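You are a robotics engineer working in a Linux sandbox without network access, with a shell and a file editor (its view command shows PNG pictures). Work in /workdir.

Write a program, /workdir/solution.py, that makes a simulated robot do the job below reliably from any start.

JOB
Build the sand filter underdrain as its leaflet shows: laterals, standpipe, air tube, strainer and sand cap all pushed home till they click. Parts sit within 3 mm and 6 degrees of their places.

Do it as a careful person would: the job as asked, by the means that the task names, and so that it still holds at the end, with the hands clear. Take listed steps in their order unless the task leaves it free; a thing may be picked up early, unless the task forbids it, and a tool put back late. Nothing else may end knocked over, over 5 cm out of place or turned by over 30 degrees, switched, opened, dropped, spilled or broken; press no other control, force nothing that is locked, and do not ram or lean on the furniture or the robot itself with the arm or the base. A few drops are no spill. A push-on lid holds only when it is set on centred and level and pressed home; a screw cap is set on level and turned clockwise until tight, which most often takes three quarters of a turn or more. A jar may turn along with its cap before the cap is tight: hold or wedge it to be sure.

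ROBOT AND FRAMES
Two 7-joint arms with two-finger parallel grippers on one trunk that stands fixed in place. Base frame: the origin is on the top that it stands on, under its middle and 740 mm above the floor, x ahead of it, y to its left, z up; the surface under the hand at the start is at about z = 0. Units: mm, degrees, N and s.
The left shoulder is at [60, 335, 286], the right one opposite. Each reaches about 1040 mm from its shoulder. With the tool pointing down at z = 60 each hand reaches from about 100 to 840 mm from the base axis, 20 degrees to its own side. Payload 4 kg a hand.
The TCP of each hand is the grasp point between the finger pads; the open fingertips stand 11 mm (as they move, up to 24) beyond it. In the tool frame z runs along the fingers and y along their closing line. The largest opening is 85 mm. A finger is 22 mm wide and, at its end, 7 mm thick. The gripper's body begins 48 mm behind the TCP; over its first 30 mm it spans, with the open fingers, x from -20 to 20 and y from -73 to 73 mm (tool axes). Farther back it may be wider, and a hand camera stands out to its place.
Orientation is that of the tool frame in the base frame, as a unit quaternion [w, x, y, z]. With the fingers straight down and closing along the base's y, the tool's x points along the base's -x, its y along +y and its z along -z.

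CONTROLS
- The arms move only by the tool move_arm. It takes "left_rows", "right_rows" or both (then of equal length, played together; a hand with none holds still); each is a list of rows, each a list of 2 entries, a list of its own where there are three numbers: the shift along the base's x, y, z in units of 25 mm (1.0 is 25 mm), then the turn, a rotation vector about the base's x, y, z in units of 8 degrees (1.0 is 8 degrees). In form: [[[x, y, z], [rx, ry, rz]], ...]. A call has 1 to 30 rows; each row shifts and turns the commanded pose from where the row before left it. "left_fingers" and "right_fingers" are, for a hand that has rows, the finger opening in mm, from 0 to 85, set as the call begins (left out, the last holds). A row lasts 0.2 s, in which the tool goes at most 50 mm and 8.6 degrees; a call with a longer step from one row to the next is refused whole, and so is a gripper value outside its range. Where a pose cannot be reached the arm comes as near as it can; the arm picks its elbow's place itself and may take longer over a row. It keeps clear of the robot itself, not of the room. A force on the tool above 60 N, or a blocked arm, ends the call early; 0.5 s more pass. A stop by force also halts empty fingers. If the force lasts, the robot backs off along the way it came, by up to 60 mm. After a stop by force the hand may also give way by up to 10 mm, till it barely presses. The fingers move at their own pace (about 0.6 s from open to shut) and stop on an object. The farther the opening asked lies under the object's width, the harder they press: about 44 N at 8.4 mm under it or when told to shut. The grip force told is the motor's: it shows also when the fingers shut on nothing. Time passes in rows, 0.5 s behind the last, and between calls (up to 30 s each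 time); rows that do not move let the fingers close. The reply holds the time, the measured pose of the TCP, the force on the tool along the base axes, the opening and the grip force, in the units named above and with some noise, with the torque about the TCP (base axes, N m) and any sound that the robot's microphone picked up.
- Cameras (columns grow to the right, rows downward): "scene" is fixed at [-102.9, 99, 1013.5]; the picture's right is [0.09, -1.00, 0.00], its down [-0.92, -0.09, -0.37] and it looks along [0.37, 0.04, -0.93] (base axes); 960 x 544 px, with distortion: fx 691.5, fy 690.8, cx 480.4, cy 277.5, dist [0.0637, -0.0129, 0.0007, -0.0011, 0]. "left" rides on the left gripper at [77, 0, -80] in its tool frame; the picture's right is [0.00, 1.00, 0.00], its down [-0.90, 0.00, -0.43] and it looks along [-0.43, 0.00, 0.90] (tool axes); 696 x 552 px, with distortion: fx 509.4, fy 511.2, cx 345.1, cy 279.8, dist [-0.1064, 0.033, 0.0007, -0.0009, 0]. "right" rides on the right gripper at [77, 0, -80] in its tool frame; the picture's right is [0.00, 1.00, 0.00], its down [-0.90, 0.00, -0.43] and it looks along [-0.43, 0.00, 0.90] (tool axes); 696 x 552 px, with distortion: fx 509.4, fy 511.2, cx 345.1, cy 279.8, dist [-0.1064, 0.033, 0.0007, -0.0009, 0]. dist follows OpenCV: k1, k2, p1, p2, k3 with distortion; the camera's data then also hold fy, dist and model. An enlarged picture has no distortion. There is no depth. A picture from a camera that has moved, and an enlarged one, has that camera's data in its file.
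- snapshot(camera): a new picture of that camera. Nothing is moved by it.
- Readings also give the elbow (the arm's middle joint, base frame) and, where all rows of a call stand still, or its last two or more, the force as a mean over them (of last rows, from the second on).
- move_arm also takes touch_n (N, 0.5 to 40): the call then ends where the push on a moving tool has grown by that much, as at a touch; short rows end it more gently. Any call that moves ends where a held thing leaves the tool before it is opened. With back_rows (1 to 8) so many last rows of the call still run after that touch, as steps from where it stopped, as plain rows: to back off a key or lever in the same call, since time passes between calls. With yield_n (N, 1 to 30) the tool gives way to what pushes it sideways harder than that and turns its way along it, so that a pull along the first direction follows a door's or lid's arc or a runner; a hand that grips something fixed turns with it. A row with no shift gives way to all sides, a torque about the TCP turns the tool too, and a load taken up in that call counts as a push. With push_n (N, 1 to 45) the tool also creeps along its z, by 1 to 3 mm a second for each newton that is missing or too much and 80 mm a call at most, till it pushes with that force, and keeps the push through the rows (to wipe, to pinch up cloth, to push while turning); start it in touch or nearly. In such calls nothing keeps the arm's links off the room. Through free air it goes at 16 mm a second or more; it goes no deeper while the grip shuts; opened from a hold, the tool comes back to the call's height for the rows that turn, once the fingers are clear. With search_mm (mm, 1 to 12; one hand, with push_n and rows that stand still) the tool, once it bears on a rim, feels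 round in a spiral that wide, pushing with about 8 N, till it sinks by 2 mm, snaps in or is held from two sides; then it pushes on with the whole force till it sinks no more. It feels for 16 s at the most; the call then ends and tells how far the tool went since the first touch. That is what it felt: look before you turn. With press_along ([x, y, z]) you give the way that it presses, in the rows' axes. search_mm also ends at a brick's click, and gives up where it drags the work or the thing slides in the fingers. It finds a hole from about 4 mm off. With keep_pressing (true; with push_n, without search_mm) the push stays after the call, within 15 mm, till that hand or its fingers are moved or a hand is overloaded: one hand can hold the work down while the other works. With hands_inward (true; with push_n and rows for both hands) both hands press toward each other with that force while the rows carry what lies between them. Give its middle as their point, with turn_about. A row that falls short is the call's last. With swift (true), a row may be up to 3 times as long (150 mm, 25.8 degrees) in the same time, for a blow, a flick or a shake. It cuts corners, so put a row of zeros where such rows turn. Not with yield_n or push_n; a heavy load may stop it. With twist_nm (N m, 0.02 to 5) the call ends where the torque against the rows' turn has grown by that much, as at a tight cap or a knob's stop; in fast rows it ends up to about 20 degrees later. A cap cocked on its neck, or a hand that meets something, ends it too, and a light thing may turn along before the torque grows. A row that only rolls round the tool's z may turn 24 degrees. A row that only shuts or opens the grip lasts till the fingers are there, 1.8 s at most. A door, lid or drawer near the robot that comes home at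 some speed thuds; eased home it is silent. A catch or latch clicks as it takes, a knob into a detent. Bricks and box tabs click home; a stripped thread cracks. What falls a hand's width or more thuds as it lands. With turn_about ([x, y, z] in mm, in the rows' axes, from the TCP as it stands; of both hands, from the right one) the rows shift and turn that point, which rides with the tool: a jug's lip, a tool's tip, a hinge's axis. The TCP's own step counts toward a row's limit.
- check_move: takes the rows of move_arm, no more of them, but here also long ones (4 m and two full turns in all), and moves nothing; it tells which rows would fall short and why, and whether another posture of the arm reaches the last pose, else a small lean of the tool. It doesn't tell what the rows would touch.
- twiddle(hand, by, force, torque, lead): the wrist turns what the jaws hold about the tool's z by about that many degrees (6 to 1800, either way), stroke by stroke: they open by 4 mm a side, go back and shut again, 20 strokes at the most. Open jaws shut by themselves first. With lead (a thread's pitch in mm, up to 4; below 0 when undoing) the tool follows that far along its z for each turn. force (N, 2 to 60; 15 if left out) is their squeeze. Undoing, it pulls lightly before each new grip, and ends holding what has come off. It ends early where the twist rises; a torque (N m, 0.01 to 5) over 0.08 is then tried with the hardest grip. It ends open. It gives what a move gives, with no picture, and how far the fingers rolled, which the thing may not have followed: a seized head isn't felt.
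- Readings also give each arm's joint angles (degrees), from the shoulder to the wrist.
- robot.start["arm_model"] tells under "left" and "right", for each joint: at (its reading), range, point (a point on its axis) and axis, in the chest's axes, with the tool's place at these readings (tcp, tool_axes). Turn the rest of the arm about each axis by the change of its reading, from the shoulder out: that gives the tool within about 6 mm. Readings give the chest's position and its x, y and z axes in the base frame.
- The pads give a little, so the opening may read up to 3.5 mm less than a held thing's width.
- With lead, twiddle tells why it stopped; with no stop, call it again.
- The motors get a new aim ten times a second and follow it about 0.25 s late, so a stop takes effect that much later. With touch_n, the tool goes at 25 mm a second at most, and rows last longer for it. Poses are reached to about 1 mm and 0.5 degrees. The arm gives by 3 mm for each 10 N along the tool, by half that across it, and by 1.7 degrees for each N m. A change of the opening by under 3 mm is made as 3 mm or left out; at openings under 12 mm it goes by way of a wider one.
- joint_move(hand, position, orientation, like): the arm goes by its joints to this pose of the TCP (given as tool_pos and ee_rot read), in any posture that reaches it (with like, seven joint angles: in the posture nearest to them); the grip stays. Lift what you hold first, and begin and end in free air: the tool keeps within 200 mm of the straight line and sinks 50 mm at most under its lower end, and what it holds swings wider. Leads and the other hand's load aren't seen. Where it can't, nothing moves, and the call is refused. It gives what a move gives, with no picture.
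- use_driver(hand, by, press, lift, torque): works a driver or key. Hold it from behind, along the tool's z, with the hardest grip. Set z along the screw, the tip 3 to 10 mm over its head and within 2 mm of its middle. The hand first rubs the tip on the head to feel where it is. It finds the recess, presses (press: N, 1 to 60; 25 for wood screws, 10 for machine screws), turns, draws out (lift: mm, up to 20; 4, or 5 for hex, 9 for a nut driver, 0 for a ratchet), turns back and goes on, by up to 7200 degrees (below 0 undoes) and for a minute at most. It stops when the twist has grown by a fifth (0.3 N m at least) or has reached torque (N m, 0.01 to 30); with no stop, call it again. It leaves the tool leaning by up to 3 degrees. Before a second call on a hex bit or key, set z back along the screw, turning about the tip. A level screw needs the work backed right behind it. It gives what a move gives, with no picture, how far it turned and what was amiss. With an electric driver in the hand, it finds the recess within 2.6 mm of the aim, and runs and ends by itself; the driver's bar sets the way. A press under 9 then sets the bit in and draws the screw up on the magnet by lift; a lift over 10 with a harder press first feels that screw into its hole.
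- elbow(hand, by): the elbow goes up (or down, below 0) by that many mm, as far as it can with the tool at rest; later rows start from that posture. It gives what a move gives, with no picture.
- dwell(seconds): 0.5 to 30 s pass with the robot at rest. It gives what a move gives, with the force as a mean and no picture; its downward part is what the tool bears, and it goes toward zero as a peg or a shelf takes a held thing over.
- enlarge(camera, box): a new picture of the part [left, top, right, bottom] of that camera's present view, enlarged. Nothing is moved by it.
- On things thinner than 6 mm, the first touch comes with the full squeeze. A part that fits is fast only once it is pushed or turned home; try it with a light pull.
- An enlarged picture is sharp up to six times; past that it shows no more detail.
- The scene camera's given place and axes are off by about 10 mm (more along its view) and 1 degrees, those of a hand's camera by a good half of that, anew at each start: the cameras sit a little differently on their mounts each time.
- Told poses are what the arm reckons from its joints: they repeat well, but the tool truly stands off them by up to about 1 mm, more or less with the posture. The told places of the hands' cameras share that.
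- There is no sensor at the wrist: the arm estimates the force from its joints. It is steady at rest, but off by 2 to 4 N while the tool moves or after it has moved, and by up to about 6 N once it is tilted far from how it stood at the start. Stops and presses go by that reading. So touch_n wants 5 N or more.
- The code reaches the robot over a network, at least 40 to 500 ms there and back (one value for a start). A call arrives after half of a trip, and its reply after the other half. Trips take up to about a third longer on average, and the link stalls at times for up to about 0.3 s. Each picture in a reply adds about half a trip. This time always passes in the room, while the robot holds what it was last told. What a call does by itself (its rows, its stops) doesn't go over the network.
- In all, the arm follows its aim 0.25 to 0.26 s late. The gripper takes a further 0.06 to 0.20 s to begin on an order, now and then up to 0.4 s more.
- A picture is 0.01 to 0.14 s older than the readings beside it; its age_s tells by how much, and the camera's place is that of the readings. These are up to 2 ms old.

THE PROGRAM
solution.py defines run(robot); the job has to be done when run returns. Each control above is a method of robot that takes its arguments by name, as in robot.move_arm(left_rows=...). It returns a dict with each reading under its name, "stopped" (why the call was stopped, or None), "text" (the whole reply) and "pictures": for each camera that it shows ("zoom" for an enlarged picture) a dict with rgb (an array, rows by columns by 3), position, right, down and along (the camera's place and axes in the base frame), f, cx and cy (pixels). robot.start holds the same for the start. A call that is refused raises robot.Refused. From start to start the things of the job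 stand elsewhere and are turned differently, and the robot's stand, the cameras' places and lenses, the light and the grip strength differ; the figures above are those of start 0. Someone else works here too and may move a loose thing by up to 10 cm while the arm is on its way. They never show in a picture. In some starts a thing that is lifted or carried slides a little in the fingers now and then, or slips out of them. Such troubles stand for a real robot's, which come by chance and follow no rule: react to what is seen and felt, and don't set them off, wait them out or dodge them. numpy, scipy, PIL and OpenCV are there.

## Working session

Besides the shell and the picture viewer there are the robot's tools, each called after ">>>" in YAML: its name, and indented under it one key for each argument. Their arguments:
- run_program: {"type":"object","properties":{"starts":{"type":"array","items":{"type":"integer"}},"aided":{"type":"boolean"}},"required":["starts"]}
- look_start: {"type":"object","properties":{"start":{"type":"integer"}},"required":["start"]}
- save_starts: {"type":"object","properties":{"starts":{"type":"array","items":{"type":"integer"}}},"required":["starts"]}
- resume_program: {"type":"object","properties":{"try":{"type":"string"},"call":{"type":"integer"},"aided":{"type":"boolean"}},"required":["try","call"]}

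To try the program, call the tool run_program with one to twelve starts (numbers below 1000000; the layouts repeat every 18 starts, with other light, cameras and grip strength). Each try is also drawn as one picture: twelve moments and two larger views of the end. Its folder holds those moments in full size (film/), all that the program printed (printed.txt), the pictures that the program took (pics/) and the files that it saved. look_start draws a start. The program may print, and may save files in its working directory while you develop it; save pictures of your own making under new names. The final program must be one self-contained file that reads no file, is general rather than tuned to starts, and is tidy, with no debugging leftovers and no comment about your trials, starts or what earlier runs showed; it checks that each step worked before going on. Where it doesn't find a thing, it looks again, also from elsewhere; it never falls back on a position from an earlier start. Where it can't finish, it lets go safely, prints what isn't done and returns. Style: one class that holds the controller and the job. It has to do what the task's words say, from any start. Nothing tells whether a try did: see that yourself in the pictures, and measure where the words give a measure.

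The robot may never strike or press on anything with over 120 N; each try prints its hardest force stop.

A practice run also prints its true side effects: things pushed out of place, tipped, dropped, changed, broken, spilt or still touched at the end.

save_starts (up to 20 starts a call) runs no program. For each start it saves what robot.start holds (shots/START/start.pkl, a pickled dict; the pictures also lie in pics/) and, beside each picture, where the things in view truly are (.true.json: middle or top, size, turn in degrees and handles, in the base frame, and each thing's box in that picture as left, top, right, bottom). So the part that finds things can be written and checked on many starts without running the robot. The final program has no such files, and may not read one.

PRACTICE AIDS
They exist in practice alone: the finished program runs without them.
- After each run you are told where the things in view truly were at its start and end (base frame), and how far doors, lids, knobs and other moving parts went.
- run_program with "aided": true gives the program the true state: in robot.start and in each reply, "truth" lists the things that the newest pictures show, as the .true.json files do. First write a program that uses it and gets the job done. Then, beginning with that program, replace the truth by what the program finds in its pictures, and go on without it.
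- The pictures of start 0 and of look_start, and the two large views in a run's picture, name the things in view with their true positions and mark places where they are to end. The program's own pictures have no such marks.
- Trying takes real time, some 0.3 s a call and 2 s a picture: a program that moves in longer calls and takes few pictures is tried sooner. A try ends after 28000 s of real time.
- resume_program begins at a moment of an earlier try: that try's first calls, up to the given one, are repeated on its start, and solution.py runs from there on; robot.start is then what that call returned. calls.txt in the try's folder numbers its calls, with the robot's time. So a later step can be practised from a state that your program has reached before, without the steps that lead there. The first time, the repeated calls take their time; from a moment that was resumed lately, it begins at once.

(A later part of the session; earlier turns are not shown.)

```bash
cd /workdir; cat src/40_sight.py src/45_find.py
```

```text
    # ------------------------------------------------------------------ pictures

    @staticmethod
    def camera_pose(picture):
        axes = np.array([picture["right"], picture["down"], picture["along"]]).T
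        return frame(picture["position"], Rotation.from_matrix(axes).as_matrix())

    def view_of(self, hand, picture):
        """A picture with its lens, and the balls of the robot that may hide things in it."""
        fingers = hand_balls(self.now[hand + "_width"])
        fingers = fingers[fingers[:, 2] > -65]
        centres, radii = self.arm_balls(OTHER[hand], self.joints(OTHER[hand])[None],
                                        self.carried_balls(OTHER[hand]))
        screens = np.r_[np.c_[moved(self.tool(hand), fingers[:, :3]), fingers[:, 3] + 2],
                        np.c_[centres[0], radii]]
        return Record(hand=hand, rgb=np.asarray(picture["rgb"], np.float32), screens=screens,
                      told=self.camera_pose(picture), centre=(picture["cx"], picture["cy"]),
                      focal=(picture["f"], picture.get("fy", picture["f"])),
                      lens=picture.get("dist", np.zeros(5)))

    def snapshot(self, hand):
        self.command("dwell", seconds=0.5)
        return self.view_of(hand, self.robot.snapshot(camera=hand)["pictures"][hand])

    def enlarged(self, view, points):
        """A sharper picture of these points, while the camera stands as it did for the view."""
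        size = np.array(view.rgb.shape[1::-1])
        pixels = self.project(view, points).clip(0, size)
        half = size / 2 * np.clip((np.ptp(pixels, axis=0) / size).max(), 0.2, 0.95)
        middle = ((pixels.min(0) + pixels.max(0)) / 2).clip(half, size - half)
        box = np.r_[middle - half, middle + half].astype(int).tolist()
        return self.view_of(view.hand, self.robot.enlarge(camera=view.hand, box=box)["pictures"]["zoom"])

    def eye(self, view):
        return view.told @ self.arms[view.hand].correction

    def project(self, view, points):
        seen = moved(inv(self.eye(view)), points)
        x, y = np.moveaxis(seen[..., :2] / seen[..., 2:].clip(1), -1, 0).clip(-1.5, 1.5)
        k1, k2, p1, p2, k3 = view.lens
        r2 = x * x + y * y
        gain = 1 + r2 * (k1 + r2 * (k2 + r2 * k3))
        return np.stack([x * gain + 2 * p1 * x * y + p2 * (r2 + 2 * x * x),
                         y * gain + 2 * p2 * x * y + p1 * (r2 + 2 * y * y)], -1) * view.focal + view.centre

    def in_sight(self, view, points, solids=()):
        """Which points lie in the picture, hidden neither by the robot nor by the solids."""
        eye, pixels = self.eye(view)[:3, 3], self.project(view, points)
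        seen = ((pixels > 4) & (pixels < np.array(view.rgb.shape[1::-1]) - 5)).all(1)
        rays, depth = unit(points - eye), norm(points - eye, axis=1)[:, None]
        offsets = view.screens[:, :3] - eye
        along = (rays @ offsets.T).clip(0, depth)
        miss = (offsets ** 2).sum(1) - along * (2 * rays @ offsets.T - along)
        seen &= (miss > view.screens[:, 3] ** 2).all(1)
        if len(solids) and seen.any():
            back = np.geomspace(2, min(depth.min() * 0.7, 330), 44)[:, None]
            samples = points[seen, None] - back * rays[seen, None]
            seen[seen] = distance(solids, samples, 0).min(1) > -0.6
        return seen

    # ------------------------------------------------------------------ fitting outlines

    @staticmethod
    def outline(shape, eye, spacing, fine):
        """Points along the edges that show from the eye, and the edges' directions.

        Creases count only between faces that look wider than fine.
        """
        points, ways, lines = [], [], list(shape.lines)
        for offset, section in shape.turned:
            section, centre = np.array(section, float), offset * X
            faces = (np.roll(section, -1, axis=0) - section)[:, ::-1] * (1, -1)
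            away, bearing = np.hypot(*(eye - centre)[:2]), np.arctan2(*(eye - centre)[1::-1])
            for k, (radius, height) in enumerate(section):
                if radius == 0:
                    continue
                angles = np.linspace(0, 2 * np.pi, int(6.3 * radius / spacing) + 8, endpoint=False)
                toward = unit(np.c_[away * np.cos(angles - bearing) - radius,
                                    np.full(len(angles), eye[2] - height)])
                before, after = toward @ faces[k - 1], toward @ faces[k]
                sharp = unit(faces[k - 1]) @ unit(faces[k]) < 0.78
                angles = angles[(before * after < 0) | sharp & (np.minimum(before, after) > fine)]
                outward = np.c_[np.cos(angles), np.sin(angles), 0 * angles]
                points.append(centre + radius * outward + height * Z)
                ways.append(np.cross(Z, outward))
                if faces[k, 0] > 2:
                    grazing = radius - faces[k, 1] / faces[k, 0] * (eye[2] - height)
                    for side in (-1, 1) if abs(grazing) < away else ():
                        outward = turn(Z, np.degrees(bearing + side * np.arccos(grazing / away))) @ X
                        lines.append([centre + r * outward + z * Z
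                                      for r, z in (section[k], section[(k + 1) % len(section)])])
        for radius, height in shape.stripes if fine < 0.8 else ():
            outward = turn(Z, np.arange(0, 360, 115 * spacing / radius)) @ X
            outward = outward[outward @ unit(eye - height * Z) > 0.4]
            points.append(radius * outward + height * Z)
            ways.append(np.cross(Z, outward))
        for a, b in np.array(lines, float):
            count = int(norm(b - a) / spacing + 0.7)
            points.append(a + np.outer((np.arange(count) + 0.5) / max(count, 1), b - a))
            ways.append(np.tile(unit(b - a), (count, 1)))
        points, ways = np.concatenate(points), np.concatenate(ways)
        rays = points[:, None] + np.arange(1.5, 70, 1.3)[:, None] * unit(eye - points)[:, None]
        shows = distance(shape.solids, rays, 0).min(1) > -0.6
        return points[shows], ways[shows]

    @staticmethod
    def contrast(image, pixels, normals, step, count):
        """The strength of edges along each normal, count steps to either side of its pixel."""
        image = cv2.GaussianBlur(image, None, 0.4 * step) if step > 1.5 else image
        across = np.arange(-count, count + 1)[:, None] * step * normals[:, None]
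        along = (normals[:, None, ::-1] * (1, -1)) * max(step, 1.2)
        profile = sum(cv2.remap(image, (pixels[:, None] + across + k * along).astype(np.float32),
                                None, cv2.INTER_LINEAR, borderMode=cv2.BORDER_REPLICATE)
                      for k in (-1, 0, 1)) / 3
        slope = gaussian_filter1d(profile, 1.1, axis=1, order=1, mode="nearest")
        grey = slope.mean(2, keepdims=True)
        strength = np.sqrt(grey[..., 0] ** 2 + 2 * ((slope - grey) ** 2).sum(2))
        return strength / (profile.mean((1, 2))[:, None] + 30) / FAINT_EDGE

    def fit(self, view, shape, pose, spread, pivot=None, solids=(), focus=None):
        """The pose near a guess that lays a shape's outline on the picture's edges.

        spread: how far the guess may be off, along and about the pivot's axes. focus: the span
        of the part's length that counts. The result tells what share of the outline is in
        sight and what share of that lies on edges, or is None if too little shows.
        """
        low, high = focus or (0, shape.length)
        middle = moved(pose, Z[None] * (low + high) / 2)[0]
        pivot = frame(middle) if pivot is None else pivot
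        scale = view.focal[0] / norm(self.eye(view)[:3, 3] - middle)
        grain = max(1, 0.13 * scale)
        spacing = max(3 * grain / scale, shape.radius / 30, (high - low) / 100)
        state, spread, image = np.zeros(6), np.array(spread, float), view.rgb
        if shape.grooves:
            size = 2 * int(0.7 * shape.grooves * scale + 1.5) + 1
            image = cv2.morphologyEx(image, cv2.MORPH_CLOSE, np.ones((size, size)))

        def posed(state):
            return pivot @ screw(state * spread) @ inv(pivot) @ pose

        for stage, width in enumerate((1, 0.3, 0, 0, 0, 0)):
            if stage < 3:
                edges = []
                for member, place in shape.members or [(shape, np.eye(4))]:
                    eye = (inv(posed(state) @ place) @ self.eye(view))[:3, 3]
                    points, ways = self.outline(member, eye, spacing, 2.5 * grain / scale)
                    edges.append((moved(place, points), ways @ place[:3, :3].T))
                points, ways = map(np.concatenate, zip(*edges))
                seen = (points[:, 2] >= low - 0.1) & (points[:, 2] <= high + 0.1)
                whole = seen.sum()
                seen &= self.in_sight(view, moved(posed(state), points), solids)
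                if seen.sum() < 15:
                    return None
                points, ways = points[seen], ways[seen]
            pixels = self.project(view, moved(posed(state), points))
            normals = unit(self.project(view, moved(posed(state), points + 0.1 * ways)) - pixels)
            normals = normals[:, ::-1] * (1, -1)
            nudged = self.project(view, moved(posed(state + 0.01 * np.eye(6)), points))
            rates = ((nudged - pixels) * normals).sum(2).T / 0.01
            if width:
                reach = 2.5 * width * np.percentile(norm(rates, axis=1), 80) + 4 * grain
                step = max(grain, reach / 36)
                table = self.contrast(image, pixels, normals, step, int(reach / step))
                state = self.best_overlay(table, rates / step, state, width)
                continue
            table = self.contrast(image, pixels, normals, 0.7 * grain, 8)
            left, middle, right = table[:, :-2], table[:, 1:-1], table[:, 2:]
            offsets = np.arange(-7, 8) + (right - left) / (4 * middle - 2 * left - 2 * right).clip(1e-6)
            merit = middle ** 2 / (1 + middle ** 2) * ((middle > left) & (middle >= right))
            pick = np.arange(len(table)), np.argmax(merit * np.exp(-(offsets / 4) ** 2), axis=1)
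            offsets, merit = 0.7 * grain * offsets[pick].clip(-8, 8), merit[pick]
            weights = merit / (1 + (offsets / (grain * (1.2 if stage < 4 else 0.7))) ** 2)
            weights *= 80 / max(len(weights), 40) / grain ** 2
            normal = (rates.T * weights) @ rates + np.eye(6)
            state = state + np.linalg.solve(normal, rates.T @ (weights * offsets) - state)
        hits = merit * np.exp(-(offsets / (1.5 * grain)) ** 2)
        return Record(pose=posed(state), share=hits.mean(), shown=len(hits) / whole,
                      evidence=(hits - 0.45).sum() * spacing, view=view, points=points,
                      normals=normals, marks=(pixels * normals).sum(1) + offsets, weights=weights)

    def best_overlay(self, table, rates, state, width):
        """A random search, narrowing as it goes, for the state that meets the most edges."""
        table = table ** 2 / (2 + table ** 2)
        rows, middle = np.arange(len(table)), table.shape[1] // 2
        mean, scatter = np.zeros(6), np.eye(6) * width ** 2
        for _ in range(7):
            draws = self.random.multivariate_normal(mean, scatter, 700, method="cholesky")
            blur = 0.2 * np.sqrt(((rates @ scatter) * rates).sum(1).mean()) + 0.3
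            index = np.rint(draws @ rates.T + middle).astype(int).clip(0, 2 * middle)
            merit = gaussian_filter1d(table, blur, axis=1)[rows, index].mean(1)
            best = np.argsort(0.004 * ((state + draws) ** 2).sum(1) - merit)[:35]
            mean = draws[best].mean(0)
            scatter = 0.85 * np.cov(draws[best].T) + 0.1 * scatter
        return state + mean

    def calibrate(self, hand, fits):
        """Finds how the camera truly sits on the hand, from fits of the hub; gives the hub's pose."""
        arm, guess = self.arms[hand], upright(fits[0].pose)
        spread = np.r_[6, 6, 6, 1, 1, 1, 20, 20, 0.4, 0.2, 0.2, 5, [0.35] * 3 * len(fits)]

        def misfit(state):
            steps = state * spread
            arm.correction, errors = screw(steps[:6]), [state]
            for fit, stray in zip(fits, steps[12:].reshape(-1, 3)):
                pixels = self.project(fit.view, moved(guess @ screw(steps[6:12]), fit.points) + stray)
                errors.append(((pixels * fit.normals).sum(1) - fit.marks) * np.sqrt(fit.weights))
            return np.concatenate(errors)

        steps = least_squares(misfit, np.zeros(len(spread))).x * spread
        arm.correction = screw(steps[:6])
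        return guess @ screw(steps[6:12])

    # ------------------------------------------------------------------ finding things

    def chart(self, view):
        """The table from above as colours against the board's wood, and where it can be seen."""
        points = CHART.reshape(-1, 3)
        room = STAND if self.board.pose is None else self.room
        clear = self.in_sight(view, points) & (distance(room, points, 5) > 3)
        pixels = self.project(view, CHART).astype(np.float32)
        colours = np.log(8 + cv2.remap(cv2.GaussianBlur(view.rgb, None, 0.8), pixels, None,
                                       cv2.INTER_LINEAR))
        clear = clear.reshape(CHART.shape[:2])
        board = self.board.pose if self.board.pose is not None else frame(MIDDLE)
        wood = clear & (np.abs(moved(inv(board), CHART)[..., :2]) < (130, 220)).all(2)
        if wood.sum() > 3000 or self.arms[view.hand].wood is None:
            self.arms[view.hand].wood = np.median(colours[wood if wood.any() else clear], axis=0)
        red, green, blue = np.moveaxis(colours - self.arms[view.hand].wood, -1, 0)
        return Record(view=view, clear=clear, tints=np.dstack([red - green, blue - green, green]))

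    def floor(self, point):
        """The height of the board or the table at a point."""
        if self.board.pose is None:
            return 0
        return BOARD_TOP * (np.abs(moved(inv(self.board.pose), point[None])[0, :2]) < BOARD_HALF).all()

    @staticmethod
    def resting(kind, tilt):
        """The pose of a part that stands (0), lies (90) or is upside down (180) at the origin."""
        shape = KINDS[kind]
        height = shape.radius if tilt == 90 else shape.length / 2
        return frame(height * Z, turn(Y, tilt)) @ frame(-shape.length / 2 * Z)

    def patches(self, chart, kind):
        """Where a kind's colour shows in its shape, best first, each with the poses to try."""
        shape, eye = KINDS[kind], self.eye(chart.view)[:3, 3]
        low, high = np.array(shape.colour).T
        tinted = ((chart.tints > low) & (chart.tints < high)).all(2).astype(np.float32)
        for thing in self.things:
            if thing.pose is not None and thing.kind != "board" and kind != "board":
                for pose, size in self.solids_of(thing.kind, thing.pose):
                    corners = moved(pose, CORNERS * np.add(size[:3], 1.5)) - eye
                    shadow = eye + corners * (CHART[0, 0, 2] - eye[2]) / corners[:, 2:].clip(None, -1)
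                    cells = ((shadow - CHART[0, 0])[:, 1::-1] / CELL).round().astype(np.int32)
                    cv2.fillConvexPoly(tinted, cv2.convexHull(cells), 0)
        tinted[~chart.clear] = 0.25
        half = int(max(np.hypot(shape.length / 2, shape.radius), 45) / CELL) + 8
        cells = np.moveaxis(np.mgrid[-half:half + 1, -half:half + 1, :1], 0, -1)[:, :, 0] * CELL
        maps = []
        for tilt in shape.rests:
            rest = self.resting(kind, tilt)
            height = moved(rest, shape.length / 2 * Z[None])[0, 2]
            shrink = (eye[2] - BOARD_TOP - height) / (eye[2] - CHART[0, 0, 2])
            away = distance(self.solids_of(kind, rest), cells * shrink + (height - 0.5) * Z, 20)
            solid = distance([(p, (*s[:4], 0)) for p, s in self.solids_of(kind, rest)],
                             cells * shrink + (height - 0.5) * Z, 20)
            inside = (solid if tilt == 90 or kind == "cap" else away) <= 0
            around = (solid > 5) & (solid < 13)
            stencil = (inside / inside.sum() - 0.7 * around / around.sum()).astype(np.float32)
            yaws = {"board": range(-30, 31, 3), "hub": range(-30, 30, 6), "brace": range(0, 360, 10)}.get(
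                kind, np.arange(0, 180, min(15, 550 / max(shape.length, 1))) if tilt == 90 else [0])
            scores = np.array([cv2.filter2D(tinted, -1, cv2.warpAffine(
                stencil, cv2.getRotationMatrix2D((half, half), float(yaw), 1), stencil.shape),
                borderType=cv2.BORDER_CONSTANT) for yaw in yaws])
            maps.append((rest, height, scores.max(0), np.take(yaws, scores.argmax(0))))
        best = np.max([scores for _, _, scores, _ in maps], axis=0)
        rows, columns = np.indices(best.shape)
        while best.max() > 0.35:
            peak = np.unravel_index(best.argmax(), best.shape)
            near = np.hypot(rows - peak[0], columns - peak[1]) * CELL < max(25, shape.radius * 1.5)
            poses = []
            for rest, height, scores, yaws in maps:
                cell = np.unravel_index(np.argmax(scores * near), best.shape)
                height += self.floor(CHART[cell]) + shape.raised
                place = eye + (CHART[cell] - eye) * (eye[2] - height) / (eye[2] - CHART[cell][2])
                place[2] = self.floor(place) + shape.raised
                if shape.raised and shape.width:
                    axis = self.part_balls(kind, frame(place, turn(Z, yaws[cell])) @ rest)[:, :3] - 3 * Z
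                    cradled = distance(self.solids_of("board", self.board.pose)[2:], axis, 9).min() < 5
                    place[2] -= 0 if cradled else shape.raised
                twins = shape.twins if rest[2, 2] ** 2 < 0.5 or kind == "hub" else [0]
                poses += [frame(place, turn(Z, yaws[cell] + twin)) @ rest for twin in twins]
            best[near] = 0
            yield poses

    def settle(self, view, thing, poses, slack=1.0):
        """The best fit of a thing near any of the poses, as they are or propped up on something."""
        shape, solids = KINDS[thing.kind], self.neighbours(thing)
        yaw = np.clip(300 / max(shape.length, 2 * shape.radius), 1, 10)
        spread = np.array([4 * slack, 4 * slack, 0.5, 0.5, 0.5, yaw * slack])
        fits = [self.fit(view, shape, pose, spread, solids=solids) for pose in poses]
        flat = max(filter(None, fits), key=lambda fit: fit.evidence, default=None)
        if not shape.width or flat and flat.share > 0.8:
            return flat
        for pose in poses:
            middle = frame(moved(pose, shape.length / 2 * Z[None])[0])
            local = (inv(self.board.pose) @ middle)[:2, 3]
            side = np.argmax(np.abs(local) - BOARD_HALF)
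            outward = self.board.pose[:3, side] * np.sign(local[side])
            at_edge = abs(abs(local[side]) - BOARD_HALF[side]) < 45 and shape.length <= 50
            for tilt in (0, 10, 25) if at_edge else (0,):
                tipped = middle @ spin(np.cross(Z, outward), tilt) @ inv(middle) @ pose
                fit = self.fit(view, shape, tipped, spread + (0, 0, 4, 5, 5, 0), solids=solids)
                if fit:
                    fit.evidence -= 0.15 * abs(fit.evidence) + 3
                    fit.pose = self.grounded(view, thing, fit.pose)
                    fits.append(fit)
        return max(filter(None, fits), key=lambda fit: fit.evidence, default=None)

    def grounded(self, view, thing, pose):
        """A pose shifted along the line of sight, which a picture tells least of, till it has support."""
        circle = turn(Z, np.arange(0, 360, 15)) @ X
        skin = np.concatenate([offset * X + r * circle + z * Z for offset, section in KINDS[thing.kind].turned
                               for a, b in loop(section) for r, z in np.linspace(a, b, 12)])
        shifts = np.outer(np.arange(-8, 8, 0.4), unit(pose[:3, 3] - self.eye(view)[:3, 3]))
        sunk = distance(self.solids(thing), moved(pose, skin) + shifts[:, None], 1).min(1) < -0.2
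        return frame(shifts[sunk.argmax()]) @ pose if sunk.any() and not sunk[0] else pose

    def close_up(self, view, kind, pose, margin):
        shape = KINDS[kind]
        size = np.array([shape.radius, shape.radius, shape.length / 2]) + margin
        return self.enlarged(view, moved(pose, CORNERS * size + shape.length / 2 * Z))

    def search(self, chart, thing):
        """Looks for a lost thing all over a chart."""
        shape = KINDS[thing.kind]
        for _, poses in zip(range(4), self.patches(chart, thing.kind)):
            view = self.close_up(chart.view, thing.kind, poses[0], 22) if shape.width else chart.view
            fit = self.settle(view, thing, poses, 1 if shape.width else 2)
            if fit and fit.share > 0.55 and fit.shown > 0.5:
                return self.put(thing, self.right_way_round(thing, fit.pose))

    def right_way_round(self, thing, pose):
        """The air tube's ends look alike. In its rack the lower one points inward; then it is followed."""
        if thing.kind != "air tube":
            return pose
        foot = (self.board.pose if thing.last is None else thing.last)[:2, 3]
        return min(pose, pose @ frame(KINDS[thing.kind].length * Z, turn(X, 180)),
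                   key=lambda end: norm(end[:2, 3] - foot))

    def search_seats(self, hand, thing):
        """Looks whether a part that is nowhere on the table has slipped into its seat."""
        shape = KINDS[thing.kind]
        for seat in self.free_seats(thing.kind):
            pose = self.hub.pose @ seat
            middle = moved(pose, shape.length / 2 * Z[None])[0]
            if self.aim_camera(hand, middle, 280, range(0, 360, 30), SLANTS + (0, -35)):
                view = self.close_up(self.snapshot(hand), thing.kind, pose, 15)
                fit = self.fit(view, shape, pose, (2, 2, 2, 1.5, 1.5, 1.5), solids=self.neighbours(thing))
                if fit and fit.share > 0.6 and fit.shown > 0.3:
                    thing.seat, thing.pose, thing.home = seat, pose, not shape.clicks
                    return
        raise Trouble(f"the {thing.kind} is not to be seen")

    def put(self, thing, pose):
        """Notes a thing's pose, and that of all that goes with it."""
        thing.pose = thing.last = pose
        if thing is self.board:
            self.room = STAND + [(pose @ local, size) for local, size in SURROUNDINGS]
        for fitted in self.fitted() if thing is self.hub else ():
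            fitted.pose = pose @ fitted.seat

    def fitted(self, kinds=KINDS):
        return [thing for thing in self.things if thing.seat is not None and thing.kind in kinds]

    def assembly(self, kinds=KINDS):
        """The hub with what has been fitted to it, as one shape."""
        members = [(KINDS[thing.kind], thing.seat) for thing in self.fitted(kinds)]
        return Record(members=members, length=70, radius=51,
                      grooves=max(member.grooves for member, _ in members))

    def track(self, view):
        """Follows the known things in a picture, and forgets those that are no longer there."""
        for thing in self.things:
            if thing.pose is None or thing.seat is not None and thing is not self.hub:
                continue
            shape = self.assembly() if thing is self.hub else KINDS[thing.kind]
            solids = self.neighbours(thing)
            fit = self.fit(view, shape, thing.pose, (3, 3, 0.3, 0.2, 0.2, 1.5), solids=solids)
            if fit and fit.shown > 0.3 and fit.share < 0.6:
                if KINDS[thing.kind].width:
                    fit = self.settle(self.close_up(view, thing.kind, thing.pose, 15), thing, [thing.pose])
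                else:
                    fit = self.fit(view, shape, thing.pose, (12, 12, 0.3, 0.2, 0.2, 4), solids=solids)
            if fit and fit.shown > 0.3:
                if fit.share < 0.45:
                    thing.pose = None
                elif not KINDS[thing.kind].width:
                    self.put(thing, upright(fit.pose))
                elif norm((fit.pose - thing.pose)[:3, 3]) > 2.5:
                    self.put(thing, fit.pose)

    def overviews(self, hand):
        """Pictures of the table from one viewpoint after another."""
        self.rest(OTHER[hand])
        for target, slant, reach in VIEWPOINTS:
            if self.aim_camera(hand, np.array(target), reach, (0, 20, -20), SLANTS + slant):
                yield self.snapshot(hand)

    def look_over(self, hand):
        """Brings the places of all things up to date, looking on while one is missing."""
        for view in self.overviews(hand):
            self.track(view)
            chart = self.chart(view)
            for thing in self.things:
                if thing.pose is None and thing.grip is None:
                    self.search(chart, thing)
            if all(thing.pose is not None or thing.grip is not None for thing in self.things):
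                break
        if self.hub.pose is None or self.board.pose is None:
            raise Trouble("the board with the hub is not to be seen")

    def get_bearings(self, hand):
        """Finds the board and the hub, and calibrates a hand's camera by them."""
        for view in self.overviews(hand):
            for thing in (self.board, self.hub):
                chart = self.chart(view)
                if thing.pose is None:
                    self.search(chart, thing)
            if self.board.pose is not None and self.hub.pose is not None:
                break
        else:
            raise Trouble("the board with the hub is not to be seen")
        views, top = [view], self.hub.pose[:3, 3] + 45 * Z
        for heading, slant, offset in HUB_VIEWS:
            if self.aim_camera(hand, top + offset, 200, heading + np.array([0, 15, -15]), SLANTS + slant):
                views.append(self.snapshot(hand))
        for spread in ((7, 7, 10, 1, 1, 2), (1.5, 1.5, 1.5, 0.5, 0.5, 0.5)):
            fits = [self.fit(view, KINDS["hub"], self.hub.pose, spread) for view in views]
            fits = [fit for fit in fits if fit and fit.share > 0.45]
            if len(fits) < 2:
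                raise Trouble(f"the {hand} camera cannot be calibrated")
            self.put(self.hub, self.calibrate(hand, fits))
```

```bash
cd /workdir; cat src/50_plan.py src/60_job.py
```

```text
    # ------------------------------------------------------------------ choosing grips

    @staticmethod
    def same_poses(kind, pose):
        """The poses of a part that cannot be told from this one."""
        if kind == "brace":
            return pose[None]
        return pose @ spin(Z, np.degrees(np.arctan2(-pose[2, 1], -pose[2, 0])) + np.arange(0, 360, 15))

    @staticmethod
    def tool_poses(grips, width):
        """The penalties of these grips, and the tool's poses in the part's frame."""
        penalties, tips = map(np.array, zip(*grips))
        return penalties, tips @ frame(-finger_reach(width) * Z)

    def reaches(self, hand, thing, poses, grips, path, balls=None):
        """All ways to have a hand at one of the poses with one of the grips, with their costs.

        path gives, for the tool's poses there and the part's, the poses to be passed.
        """
        pose, grip = (v.ravel() for v in np.indices((len(poses), len(grips))))
        tools = poses[pose] @ grips[grip]
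        keep = (np.abs(tools[:, 2, 1]) < 0.75) & (tools[:, 2, 2] < 0.1)
        pose, grip, tools = pose[keep], grip[keep], tools[keep]
        balls = hand_balls(KINDS[thing.kind].width, self.play) if balls is None else balls
        paths, solids = np.stack(path(tools, poses[pose]), 1), self.solids(thing)
        other, found = self.rest_posture(OTHER[hand]), []
        for first in range(0, len(paths) + 1, BATCH):
            index, track, cost = self.stations(hand, paths[first:first + BATCH], balls, solids, other)
            found.append((first + index, track, cost))
        index, track, cost = map(np.concatenate, zip(*found))
        return Record(hand=hand, goal=pose[index], pose=poses[pose[index]], choice=grip[index],
                      grip=grips[grip[index]], track=track, cost=cost + 60 * np.abs(tools[index, 2, 1]))

    def takings(self, hand, thing, poses, grips):
        def path(tools, _):
            return [tools @ frame(-70 * Z), tools @ frame(-30 * Z), tools, frame(50 * Z) @ tools]

        return self.reaches(hand, thing, poses, grips, path)

    def givings(self, hand, thing, poses, grips, fitting):
        def path(tools, poses):
            way = (KINDS[thing.kind].depth + HOVER) * poses[:, :3, 2] if fitting else HOVER * Z
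            return [frame(way + 40 * Z) @ tools, frame(way) @ tools, tools, tools @ frame(-40 * Z)]

        ways = self.reaches(hand, thing, poses, grips, path)
        if fitting and KINDS[thing.kind].clicks:
            ways.cost += 4 * self.weakness(ways)
        return ways

    def pushings(self, hand, thing):
        """The ways to press the fingertips on the rear end of a part in its seat."""
        def path(tools, poses):
            behind_it = frame((CATCH_ZONE + HOVER) * poses[:, :3, 2]) @ tools
            return [frame(40 * Z) @ behind_it, behind_it, tools]

        shape = KINDS[thing.kind]
        penalties, grips = self.tool_poses(shape.pushes, shape.push_width)
        ways = self.reaches(hand, thing, self.same_poses(thing.kind, thing.pose), grips, path,
                            hand_balls(shape.push_width))
        ways.cost += penalties[ways.choice] + 20 * self.weakness(ways)
        return ways

    def weakness(self, ways):
        """By how much the wrist falls short of the hardest push in each of these ways."""
        if not len(ways.cost):
            return 0
        return (HARDEST_PUSH - self.strength(ways.hand, ways.track[:, 2], ways.pose[:, :3, 2])).clip(0)

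    def carries(self, hand, thing, starts, goals, fitting, penalties=0):
        """The ways to pick a thing up at any of the starts, costed up to the best of the goals."""
        shape = KINDS[thing.kind]
        grip_penalties, grips = self.tool_poses(
            [*shape.grips, *(() if fitting else shape.turning_grips)], shape.width)
        take = self.takings(hand, thing, starts, grips)
        take.cost += grip_penalties[take.choice]
        onward, tried = np.full(len(take.cost), np.inf), []
        for choice in dict.fromkeys(take.choice[np.argsort(take.cost)]):
            alike = not fitting and any(np.allclose(grips[choice, :3, :3], grips[k, :3, :3]) for k in tried)
            if alike or len(tried) == 20:
                continue
            tried.append(choice)
            give, ways = self.givings(hand, thing, goals, grips[choice][None], fitting), take.choice == choice
            give.cost += np.broadcast_to(penalties, len(goals))[give.goal]
            onward[ways] = (self.effort(take.track[ways, -1], give.track[:, 0]) + give.cost).min(1, initial=np.inf)
        take.cost += onward
        return take

    def choose(self, options, backed=False):
        """The cheapest of all these ways from where the arms are, or None.

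        backed: the other hand is to hold the hub meanwhile, if it can.
        Ways like those that have gone wrong time after time are avoided.
        """
        choices = []
        for ways in options:
            cost = ways.cost + 0.5 * self.effort(self.joints(ways.hand), ways.track[:, 0])[0]
            for hand, posture in self.shunned if self.setbacks > 1 else ():
                cost += 200 * (hand == ways.hand) * np.exp(-self.effort(posture, ways.track[:, 0])[0] / 20)
            for k in np.argsort(cost)[:8]:
                hold = self.holding(OTHER[ways.hand], ways.track[k, 2]) if backed else None
                choices.append(Record(
                    hand=ways.hand, pose=ways.pose[k], grip=ways.grip[k], posture=ways.track[k, 0],
                    hold=hold, cost=cost[k] + 200 * (backed and not hold)))
                if hold or not backed:
                    break
        best = min((c for c in choices if c.cost < np.inf), key=lambda c: c.cost, default=None)
        if best:
            self.chosen = best.hand, best.posture
        return best

    def holding(self, hand, other):
        """How a hand can press on the hub's ring, beside the other arm in that posture."""
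        rotations = np.array([turn(Z, yaw) @ turn(Y, 180 + lean)
                              for yaw in range(0, 360, 20) for lean in (0, 15, -15, 28, -28)])
        low_edge = np.outer(np.sign(rotations[:, 2, 0].round(3)), 10 * X)
        tools = (frame(self.hub.pose[:3, 3] + KINDS["hub"].length * Z, rotations)
                 @ frame(low_edge - finger_reach(RIM_WIDTH) * Z))
        paths = np.stack([frame(45 * Z) @ tools, frame(4 * Z) @ tools], 1)
        index, track, cost = self.stations(hand, paths, hand_balls(RIM_WIDTH), self.solids(), other)
        if not len(index):
            return None
        cost += self.effort(self.joints(hand), track[:, 0])[0] + 80 * np.abs(rotations[index, 2, 0])
        return Record(posture=track[np.argmin(cost), 0], tool=tools[index[np.argmin(cost)]])

    def clearance(self, kind, poses, solids, limit):
        """The free space round a part in each of the poses."""
        balls = self.part_balls(kind, np.eye(4))
        return (distance(solids, moved(poses, balls[:, :3]), balls[:, 3] + limit) - balls[:, 3]).min(1)

    def star(self):
        """The space that the laterals need."""
        return [block((0, 180), (-14, 14), (-60, 70), self.hub.pose @ spin(Z, a)) for a in BRANCHES]

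    def free_seats(self, kind):
        taken = [thing.seat for thing in self.fitted([kind])]
        return [seat for seat in KINDS[kind].seats if not any(seat is other for other in taken)]

    def loose(self, without):
        return [thing for thing in self.parts
                if thing is not without and thing.seat is None and thing.pose is not None]

    def fitting_poses(self, thing):
        """The poses of a part in all those of its seats that nothing loose is in the way of."""
        shape, poses = KINDS[thing.kind], [np.zeros((0, 4, 4))]
        loose = [solid for other in self.loose(thing) for solid in self.solids_of(other.kind, other.pose)]
        for seat in self.free_seats(thing.kind):
            way = self.hub.pose @ seat @ frame(np.outer([0, shape.depth + HOVER], Z))
            if self.clearance(thing.kind, way, loose, 5).min() > 1:
                poses.append(self.same_poses(thing.kind, way[0]))
        return np.concatenate(poses)

    def parking_poses(self, thing):
        """Free places on the board from which a part can be fitted later, with their costs."""
        shape = KINDS[thing.kind]
        spots = moved(self.board.pose, np.mgrid[-120:121:20, -270:271:20, :1].reshape(3, -1).T)
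        obstacles = self.star() + self.neighbours(thing)[1:]
        poses, room = [], []
        for tilt in shape.rests[:2]:
            grid = (frame(spots[:, None], turn(Z, np.arange(0, 360, 30))) @ self.resting(thing.kind, tilt))
            gaps = self.clearance(thing.kind, grid.reshape(-1, 4, 4), obstacles, 45).reshape(len(spots), -1)
            for _ in range(5):
                best = np.argmax(gaps.mean(1) + gaps.max(1) - 0.03 * norm(spots - MIDDLE, axis=1))
                poses += list(grid[best, gaps[best] > 10])
                room += list(gaps[best, gaps[best] > 10])
                gaps[norm(spots - spots[best], axis=1) < 70] = -100
        poses, cost = np.reshape(poses, (-1, 4, 4)), np.full(len(poses), 400.0)
        seats = np.concatenate([self.same_poses(thing.kind, self.hub.pose @ seat)
                                for seat in self.free_seats(thing.kind)])
        for hand in OTHER:
            ways = self.carries(hand, thing, poses, seats, True)
            np.minimum.at(cost, ways.goal, ways.cost)
        return poses, cost - 3 * np.array(room)

    # ------------------------------------------------------------------ handling parts

    def force(self, hand):
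        return np.array(self.now[hand + "_force"], float)

    def check_load(self, hand):
        thing = self.arms[hand].load
        if self.now[hand + "_width"] < KINDS[thing.kind].width - 4.5:
            self.set_fingers(hand, KINDS[thing.kind].width + self.play)
            self.arms[hand].load, thing.grip, thing.last = None, None, self.tool(hand) @ thing.grip
            raise Trouble(f"the {thing.kind} is not in the fingers")

    def ease_to(self, hand, goal):
        """Goes to a pose among the things, ready to stop at a touch, and settles on it."""
        stopped = self.slide(hand, goal, pace=5, touch_n=10)
        if stopped:
            raise Trouble(f"the {hand} hand was {stopped}")
        self.command("dwell", seconds=0.5)
        if norm(between(self.tool(hand), goal)) > 0.4:
            self.slide(hand, goal)

    def take_turn(self, way, width):
        """Clears the other arm away and brings a hand to where a way begins."""
        self.hand = way.hand
        self.rest(OTHER[way.hand])
        self.set_fingers(way.hand, width)
        self.travel(way.hand, way.posture)

    def grasp(self, thing, way):
        """Looks at a part from close by, grips it and lifts it."""
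        hand, shape = way.hand, KINDS[thing.kind]
        self.take_turn(way, shape.width + self.play)
        view = self.close_up(self.snapshot(hand), thing.kind, thing.pose, 14)
        fit = self.settle(view, thing, [way.pose], 0.7)
        if not fit or fit.share < 0.5:
            thing.pose = None
            raise Trouble(f"the {thing.kind} is not where it was")
        self.put(thing, fit.pose)
        self.slide(hand, fit.pose @ way.grip @ frame(-35 * Z))
        self.ease_to(hand, fit.pose @ way.grip)
        self.set_fingers(hand, shape.width - 10)
        self.arms[hand].load, thing.grip, thing.pose = thing, inv(self.tool(hand)) @ fit.pose, None
        self.check_load(hand)
        if self.now[hand + "_width"] > shape.width + 2:
            self.let_go(hand)
            raise Trouble(f"the {thing.kind} sits askew in the fingers")
        self.slide(hand, frame(50 * Z) @ self.tool(hand), pace=10)
        self.check_load(hand)

    def let_go(self, hand):
        """Opens the fingers and draws them back."""
        thing = self.arms[hand].load
        self.set_fingers(hand, KINDS[thing.kind].width + self.play)
        self.put(thing, self.tool(hand) @ thing.grip)
        self.arms[hand].load = thing.grip = None
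        self.slide(hand, self.tool(hand) @ frame(-40 * Z), pace=8)

    def measure_grip(self, hand, view):
        """Finds how the part sits in the fingers now: turned between the pads, or slid as well."""
        self.check_load(hand)
        thing, tool = self.arms[hand].load, self.tool(hand)
        shape, place = KINDS[thing.kind], inv(thing.grip)[2, 3]
        focus = (0, place + 15) if shape.length > 60 else None
        pads = tool @ frame(moved(thing.grip, place * Z[None])[0])
        shift = 0.4 if shape.width < 10 else 1.5    # a thin part's distance cannot be seen
        fits = [self.fit(view, shape, tool @ thing.grip, spread, pads, focus=focus)
                for spread in ((shift, 0.7, shift, 0.5, 3, 0.5), (5, 1, 5, 1.5, 7, 1.5))]
        shares = [fit.share - doubt if fit else 0 for fit, doubt in zip(fits, (0, 0.05))]
        if max(shares) < 0.5:
            raise Trouble(f"the {thing.kind} is not to be made out in the fingers")
        thing.grip = inv(tool) @ fits[np.argmax(shares)].pose

    def measure_seat(self, kind, view):
        """Finds where the hub, or the top of the pipe and the tube, stand before this camera."""
        high = KINDS[kind].seats[0][2, 3] > 100
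        shape = self.assembly(["standpipe", "air tube"] if high else ["hub"])
        solids, load = self.neighbours(self.board), self.arms[view.hand].load
        if load:
            solids += self.solids_of(kind, self.tool(view.hand) @ load.grip)
        for scale in (1, 3):
            fit = self.fit(view, shape, self.hub.pose, np.multiply((1.5, 1.5, 1, 0.2, 0.2, 1), scale),
                           solids=solids, focus=(220, 300) if high else None)
            if fit and fit.share > 0.5:
                return self.put(self.hub, fit.pose)

    def line_up(self, hand, seat, nudge=(0, 0)):
        """Brings the held part onto its seat's axis, just short of it; gives the tool's pose at home."""
        thing, home = self.arms[hand].load, self.hub.pose @ seat
        if thing.kind != "brace":
            across = unit(np.cross((self.tool(hand) @ thing.grip)[:3, 1], home[:3, 2]))
            home[:3, :2] = np.c_[across, np.cross(home[:3, 2], across)]
        home = home @ frame((*nudge, 0))
        self.ease_to(hand, home @ frame((KINDS[thing.kind].depth + HOVER) * Z) @ inv(thing.grip))
        return home @ inv(thing.grip)

    def drive(self, hand, home, axis, depth, limit):
        """Goes along an axis to the tool's pose at home, in short steps, and pushes with up to limit.

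        The held part's tip is kept on the axis till it is in its seat. The arm yields askew to
        a push, so each step then undoes that drift. A level push is firm only while the other
        hand holds the hub. Ends with the arm relaxed, and tells how far short of home it has
        stayed and how hard it has pushed.
        """
        start, unloaded, load = self.tool(hand), self.force(hand), self.arms[hand].load
        tip = load.grip[:, 3] if load else (0, 0, 0, 1)
        limit = min(limit, self.strength(hand, self.joints(hand)[None], axis[None])[0])
        ordered, line, self.clicked = np.zeros(6), home, False
        for _ in range(40):
            pose, push = self.tool(hand), (self.force(hand) - unloaded) @ axis
            short = (pose - home)[:3, 3] @ axis
            backed = axis[2] > 0.5 or self.force(OTHER[hand])[2] > HOLDING_PUSH / 2
            if self.clicked or push > (limit if backed and short < CATCH_ZONE else JAM) or short < -OVERRUN:
                break
            if push < 5 and short < depth - 2:
                line = pose
            step = between(pose, line) if push > 5 else np.r_[(line - pose)[:3] @ tip, 0, 0, 0]
            pace = 8 if 14 < short < depth - 16 else 1.5 if push > limit - 8 else 2.5
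            step[:3] -= axis * (step[:3] @ axis + pace)
            ordered += step
            if self.rows(hand, [step / 2] * 2):
                return short, push
        self.rows(hand, [(between(start, self.tool(hand)) - ordered) / 4] * 4)
        return short, push

    def hold_hub(self, hand, hold):
        """Presses the hub down with the fingertips, and the board with it."""
        self.set_fingers(hand, RIM_WIDTH)
        self.travel(hand, hold.posture)
        self.ease_to(hand, frame(3 * Z) @ hold.tool)
        self.rows(hand, np.zeros((6, 6)), push_n=HOLDING_PUSH, press_along=[0, 0, -1], keep_pressing=True)

    def withdraw(self, hand):
        """Lifts a hand off what it has pressed on; losing that touch may cut a move short."""
        above = frame(50 * Z) @ self.tool(hand)
        if self.slide(hand, above, pace=8):
            self.slide(hand, above, pace=8)

    def insert(self, hand, seat):
        """Slides the held part into its seat; after a miss it looks again and tries beside it."""
        thing = self.arms[hand].load
        shape = KINDS[thing.kind]
        for nudge in [None] + NUDGES:
            view = self.snapshot(hand)
            self.measure_grip(hand, view)
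            self.measure_seat(thing.kind, view)
            home, axis = self.line_up(hand, seat, nudge or (0, 0)), (self.hub.pose @ seat)[:3, 2]
            if not nudge:
                continue
            short, _ = self.drive(hand, home, axis, shape.depth, HARDEST_PUSH if shape.clicks else JAM)
            self.check_load(hand)
            if self.clicked or short < (CATCH_ZONE if shape.clicks else 2.5):
                return
            self.slide(hand, frame((shape.depth + HOVER - short) * axis) @ self.tool(hand), pace=5)
            if shape.width < 10 and not -3 < short - shape.depth < 1:
                thing.grip = thing.grip @ frame((shape.depth - short) * Z)
        raise Trouble(f"the {thing.kind} does not go in")

    def fit_part(self, thing):
        """Takes a part to its seat and pushes it in as far as the grip allows."""
        shape, backed = KINDS[thing.kind], thing.kind == "lateral"
        starts, goals = self.same_poses(thing.kind, thing.pose), self.fitting_poses(thing)
        way = self.choose([self.carries(hand, thing, starts, goals, True) for hand in OTHER])
        if not way:
            return self.park(thing)
        hand = way.hand
        self.grasp(thing, way)
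        way = self.choose([self.givings(hand, thing, goals, way.grip[None], True)], backed)
        if not way:
            raise Trouble(f"the {thing.kind} cannot be brought to its seat")
        self.travel(hand, way.posture)
        if way.hold:
            self.hold_hub(OTHER[hand], way.hold)
        seat = min(self.free_seats(thing.kind), key=lambda s: norm((self.hub.pose @ s - way.pose)[:3, 3]))
        self.insert(hand, seat)
        self.let_go(hand)
        thing.seat, thing.pose, thing.home = seat, self.hub.pose @ seat, self.clicked or not shape.clicks
        if way.hold:
            self.withdraw(OTHER[hand])

    def press(self, thing):
        """Pushes a part that is in its seat with the fingertips till it clicks."""
        backed = thing.kind == "lateral"
        way = self.choose([self.pushings(hand, thing) for hand in OTHER], backed)
        if not way or backed and not way.hold:
            raise Trouble(f"the {thing.kind} cannot be reached to press it home")
        hand, contact = way.hand, inv(self.hub.pose) @ way.pose @ way.grip
        self.take_turn(way, KINDS[thing.kind].push_width)
        if way.hold:
            self.hold_hub(OTHER[hand], way.hold)
        self.measure_seat(thing.kind, self.snapshot(hand))
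        home, axis = self.hub.pose @ contact, thing.pose[:3, 2]
        behind_it = frame((CATCH_ZONE + HOVER) * axis) @ home
        self.ease_to(hand, behind_it)
        short, push = self.drive(hand, home, axis, 0, HARDEST_PUSH)
        self.slide(hand, behind_it, pace=5)
        thing.home, thing.presses = self.clicked, thing.presses + 1
        self.withdraw(hand)
        if way.hold:
            self.withdraw(OTHER[hand])
        if not thing.home and (push < JAM or short > CATCH_ZONE):
            thing.seat, thing.pose, thing.presses = None, None, 0
            raise Trouble(f"the {thing.kind} is not in its seat")

    def park(self, thing):
        """Moves a part to a better place on the board, or else a neighbour that is in its way."""
        def away(other):
            return self.clearance(other.kind, other.pose[None], self.solids_of(thing.kind, thing.pose), 99)[0]

        near = [other for other in sorted(self.loose(thing), key=away) if away(other) < 70]
        for part, self.play in product([thing] + near[:2], FINGER_PLAY):
            goals, penalties = self.parking_poses(part)
            starts = self.same_poses(part.kind, part.pose)
            way = self.choose([self.carries(hand, part, starts, goals, False, penalties) for hand in OTHER])
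            if way:
                self.grasp(part, way)
                return self.put_down(way.hand, goals, penalties)
        raise Trouble(f"the {thing.kind} cannot be reached")

    def put_down(self, hand, goals, penalties):
        thing = self.arms[hand].load
        ways = self.givings(hand, thing, goals, inv(thing.grip)[None], False)
        ways.cost += penalties[ways.goal]
        way = self.choose([ways])
        if not way:
            raise Trouble(f"there is no place to put the {thing.kind} down")
        self.travel(hand, way.posture)
        with suppress(Trouble):
            self.measure_grip(hand, self.snapshot(hand))
        if not self.arms[hand].load:
            return
        goal = way.pose @ inv(thing.grip)
        if not self.slide(hand, frame(6 * Z) @ goal, pace=5, touch_n=8):
            self.slide(hand, frame(0.5 * Z) @ goal, pace=2, touch_n=6)
        self.check_load(hand)
        self.let_go(hand)

    # ------------------------------------------------------------------ the job

    def pending(self):
        """The parts that are not home, but for those that no pressing has made click."""
        return [thing for thing in self.parts if not thing.home and thing.presses < 3]

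    def next_move(self):
        """Does the next thing that the leaflet asks for, or that has to come before it."""
        self.look_over(self.hand)
        self.play = FINGER_PLAY[0]
        kind = self.pending()[0].kind
        due = [thing for thing in self.pending() if thing.kind == kind]
        for thing in due:
            if thing.seat is not None:
                return self.press(thing)
        for thing in self.pending() if kind == "lateral" else ():
            if (thing.pose is not None and KINDS[thing.kind].length <= 50
                    and self.clearance(thing.kind, thing.pose[None], self.star(), 30)[0] < 18):
                return self.park(thing)
        found = [thing for thing in due if thing.pose is not None]
        if not found:
            return self.search_seats(self.hand, due[0])
        self.fit_part(min(found, key=lambda thing: (
            self.clearance(kind, thing.pose[None], self.star(), 10)[0] > 5, thing.pose[0, 3])))

    def recover(self):
        """Draws the hands back from the things, and lays down what they still hold."""
        for hand, arm in self.arms.items():
            self.command("dwell", seconds=0.5)
            if arm.load:
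                with suppress(Trouble):
                    self.check_load(hand)
            if self.gaps(hand, self.joints(hand)[None], self.carried_balls(hand), self.solids()).min() < 20:
                back = Z if arm.load else unit(0.3 * Z - self.tool(hand)[:3, 2])
                self.slide(hand, frame(40 * back) @ self.tool(hand), pace=8)
        for hand, arm in self.arms.items():
            if arm.load:
                goals, penalties = self.parking_poses(arm.load)
                former = self.same_poses(arm.load.kind, arm.load.last)
                self.rest(OTHER[hand])
                self.put_down(hand, np.r_[goals, former], np.r_[penalties, np.zeros(len(former))])

    def attempt(self, step, *arguments):
        """Does a step, and after a setback gets ready for another; tells whether it went through."""
        for action in [lambda: step(*arguments)] + [self.recover] * 3:
            self.chosen = None
            try:
                action()
                return action != self.recover
            except (Trouble, self.robot.Refused) as trouble:
                print("Setback:", trouble)
                self.shunned += filter(None, [self.chosen])
        return False

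    def build(self):
        if all(any(self.attempt(self.get_bearings, hand) for _ in range(3)) for hand in OTHER):
            for _ in range(60):
                if not self.pending() or self.setbacks == 6:
                    break
                if self.attempt(self.next_move):
                    self.setbacks, self.shunned = 0, []
                else:
                    self.setbacks += 1
        for hand in OTHER:
            self.attempt(self.rest, hand)
        undone = [thing.kind for thing in self.parts if not thing.home]
        print("Not home: " + ", ".join(undone) if undone else "The underdrain is built.")


def run(robot):
    Builder(robot).build()
```

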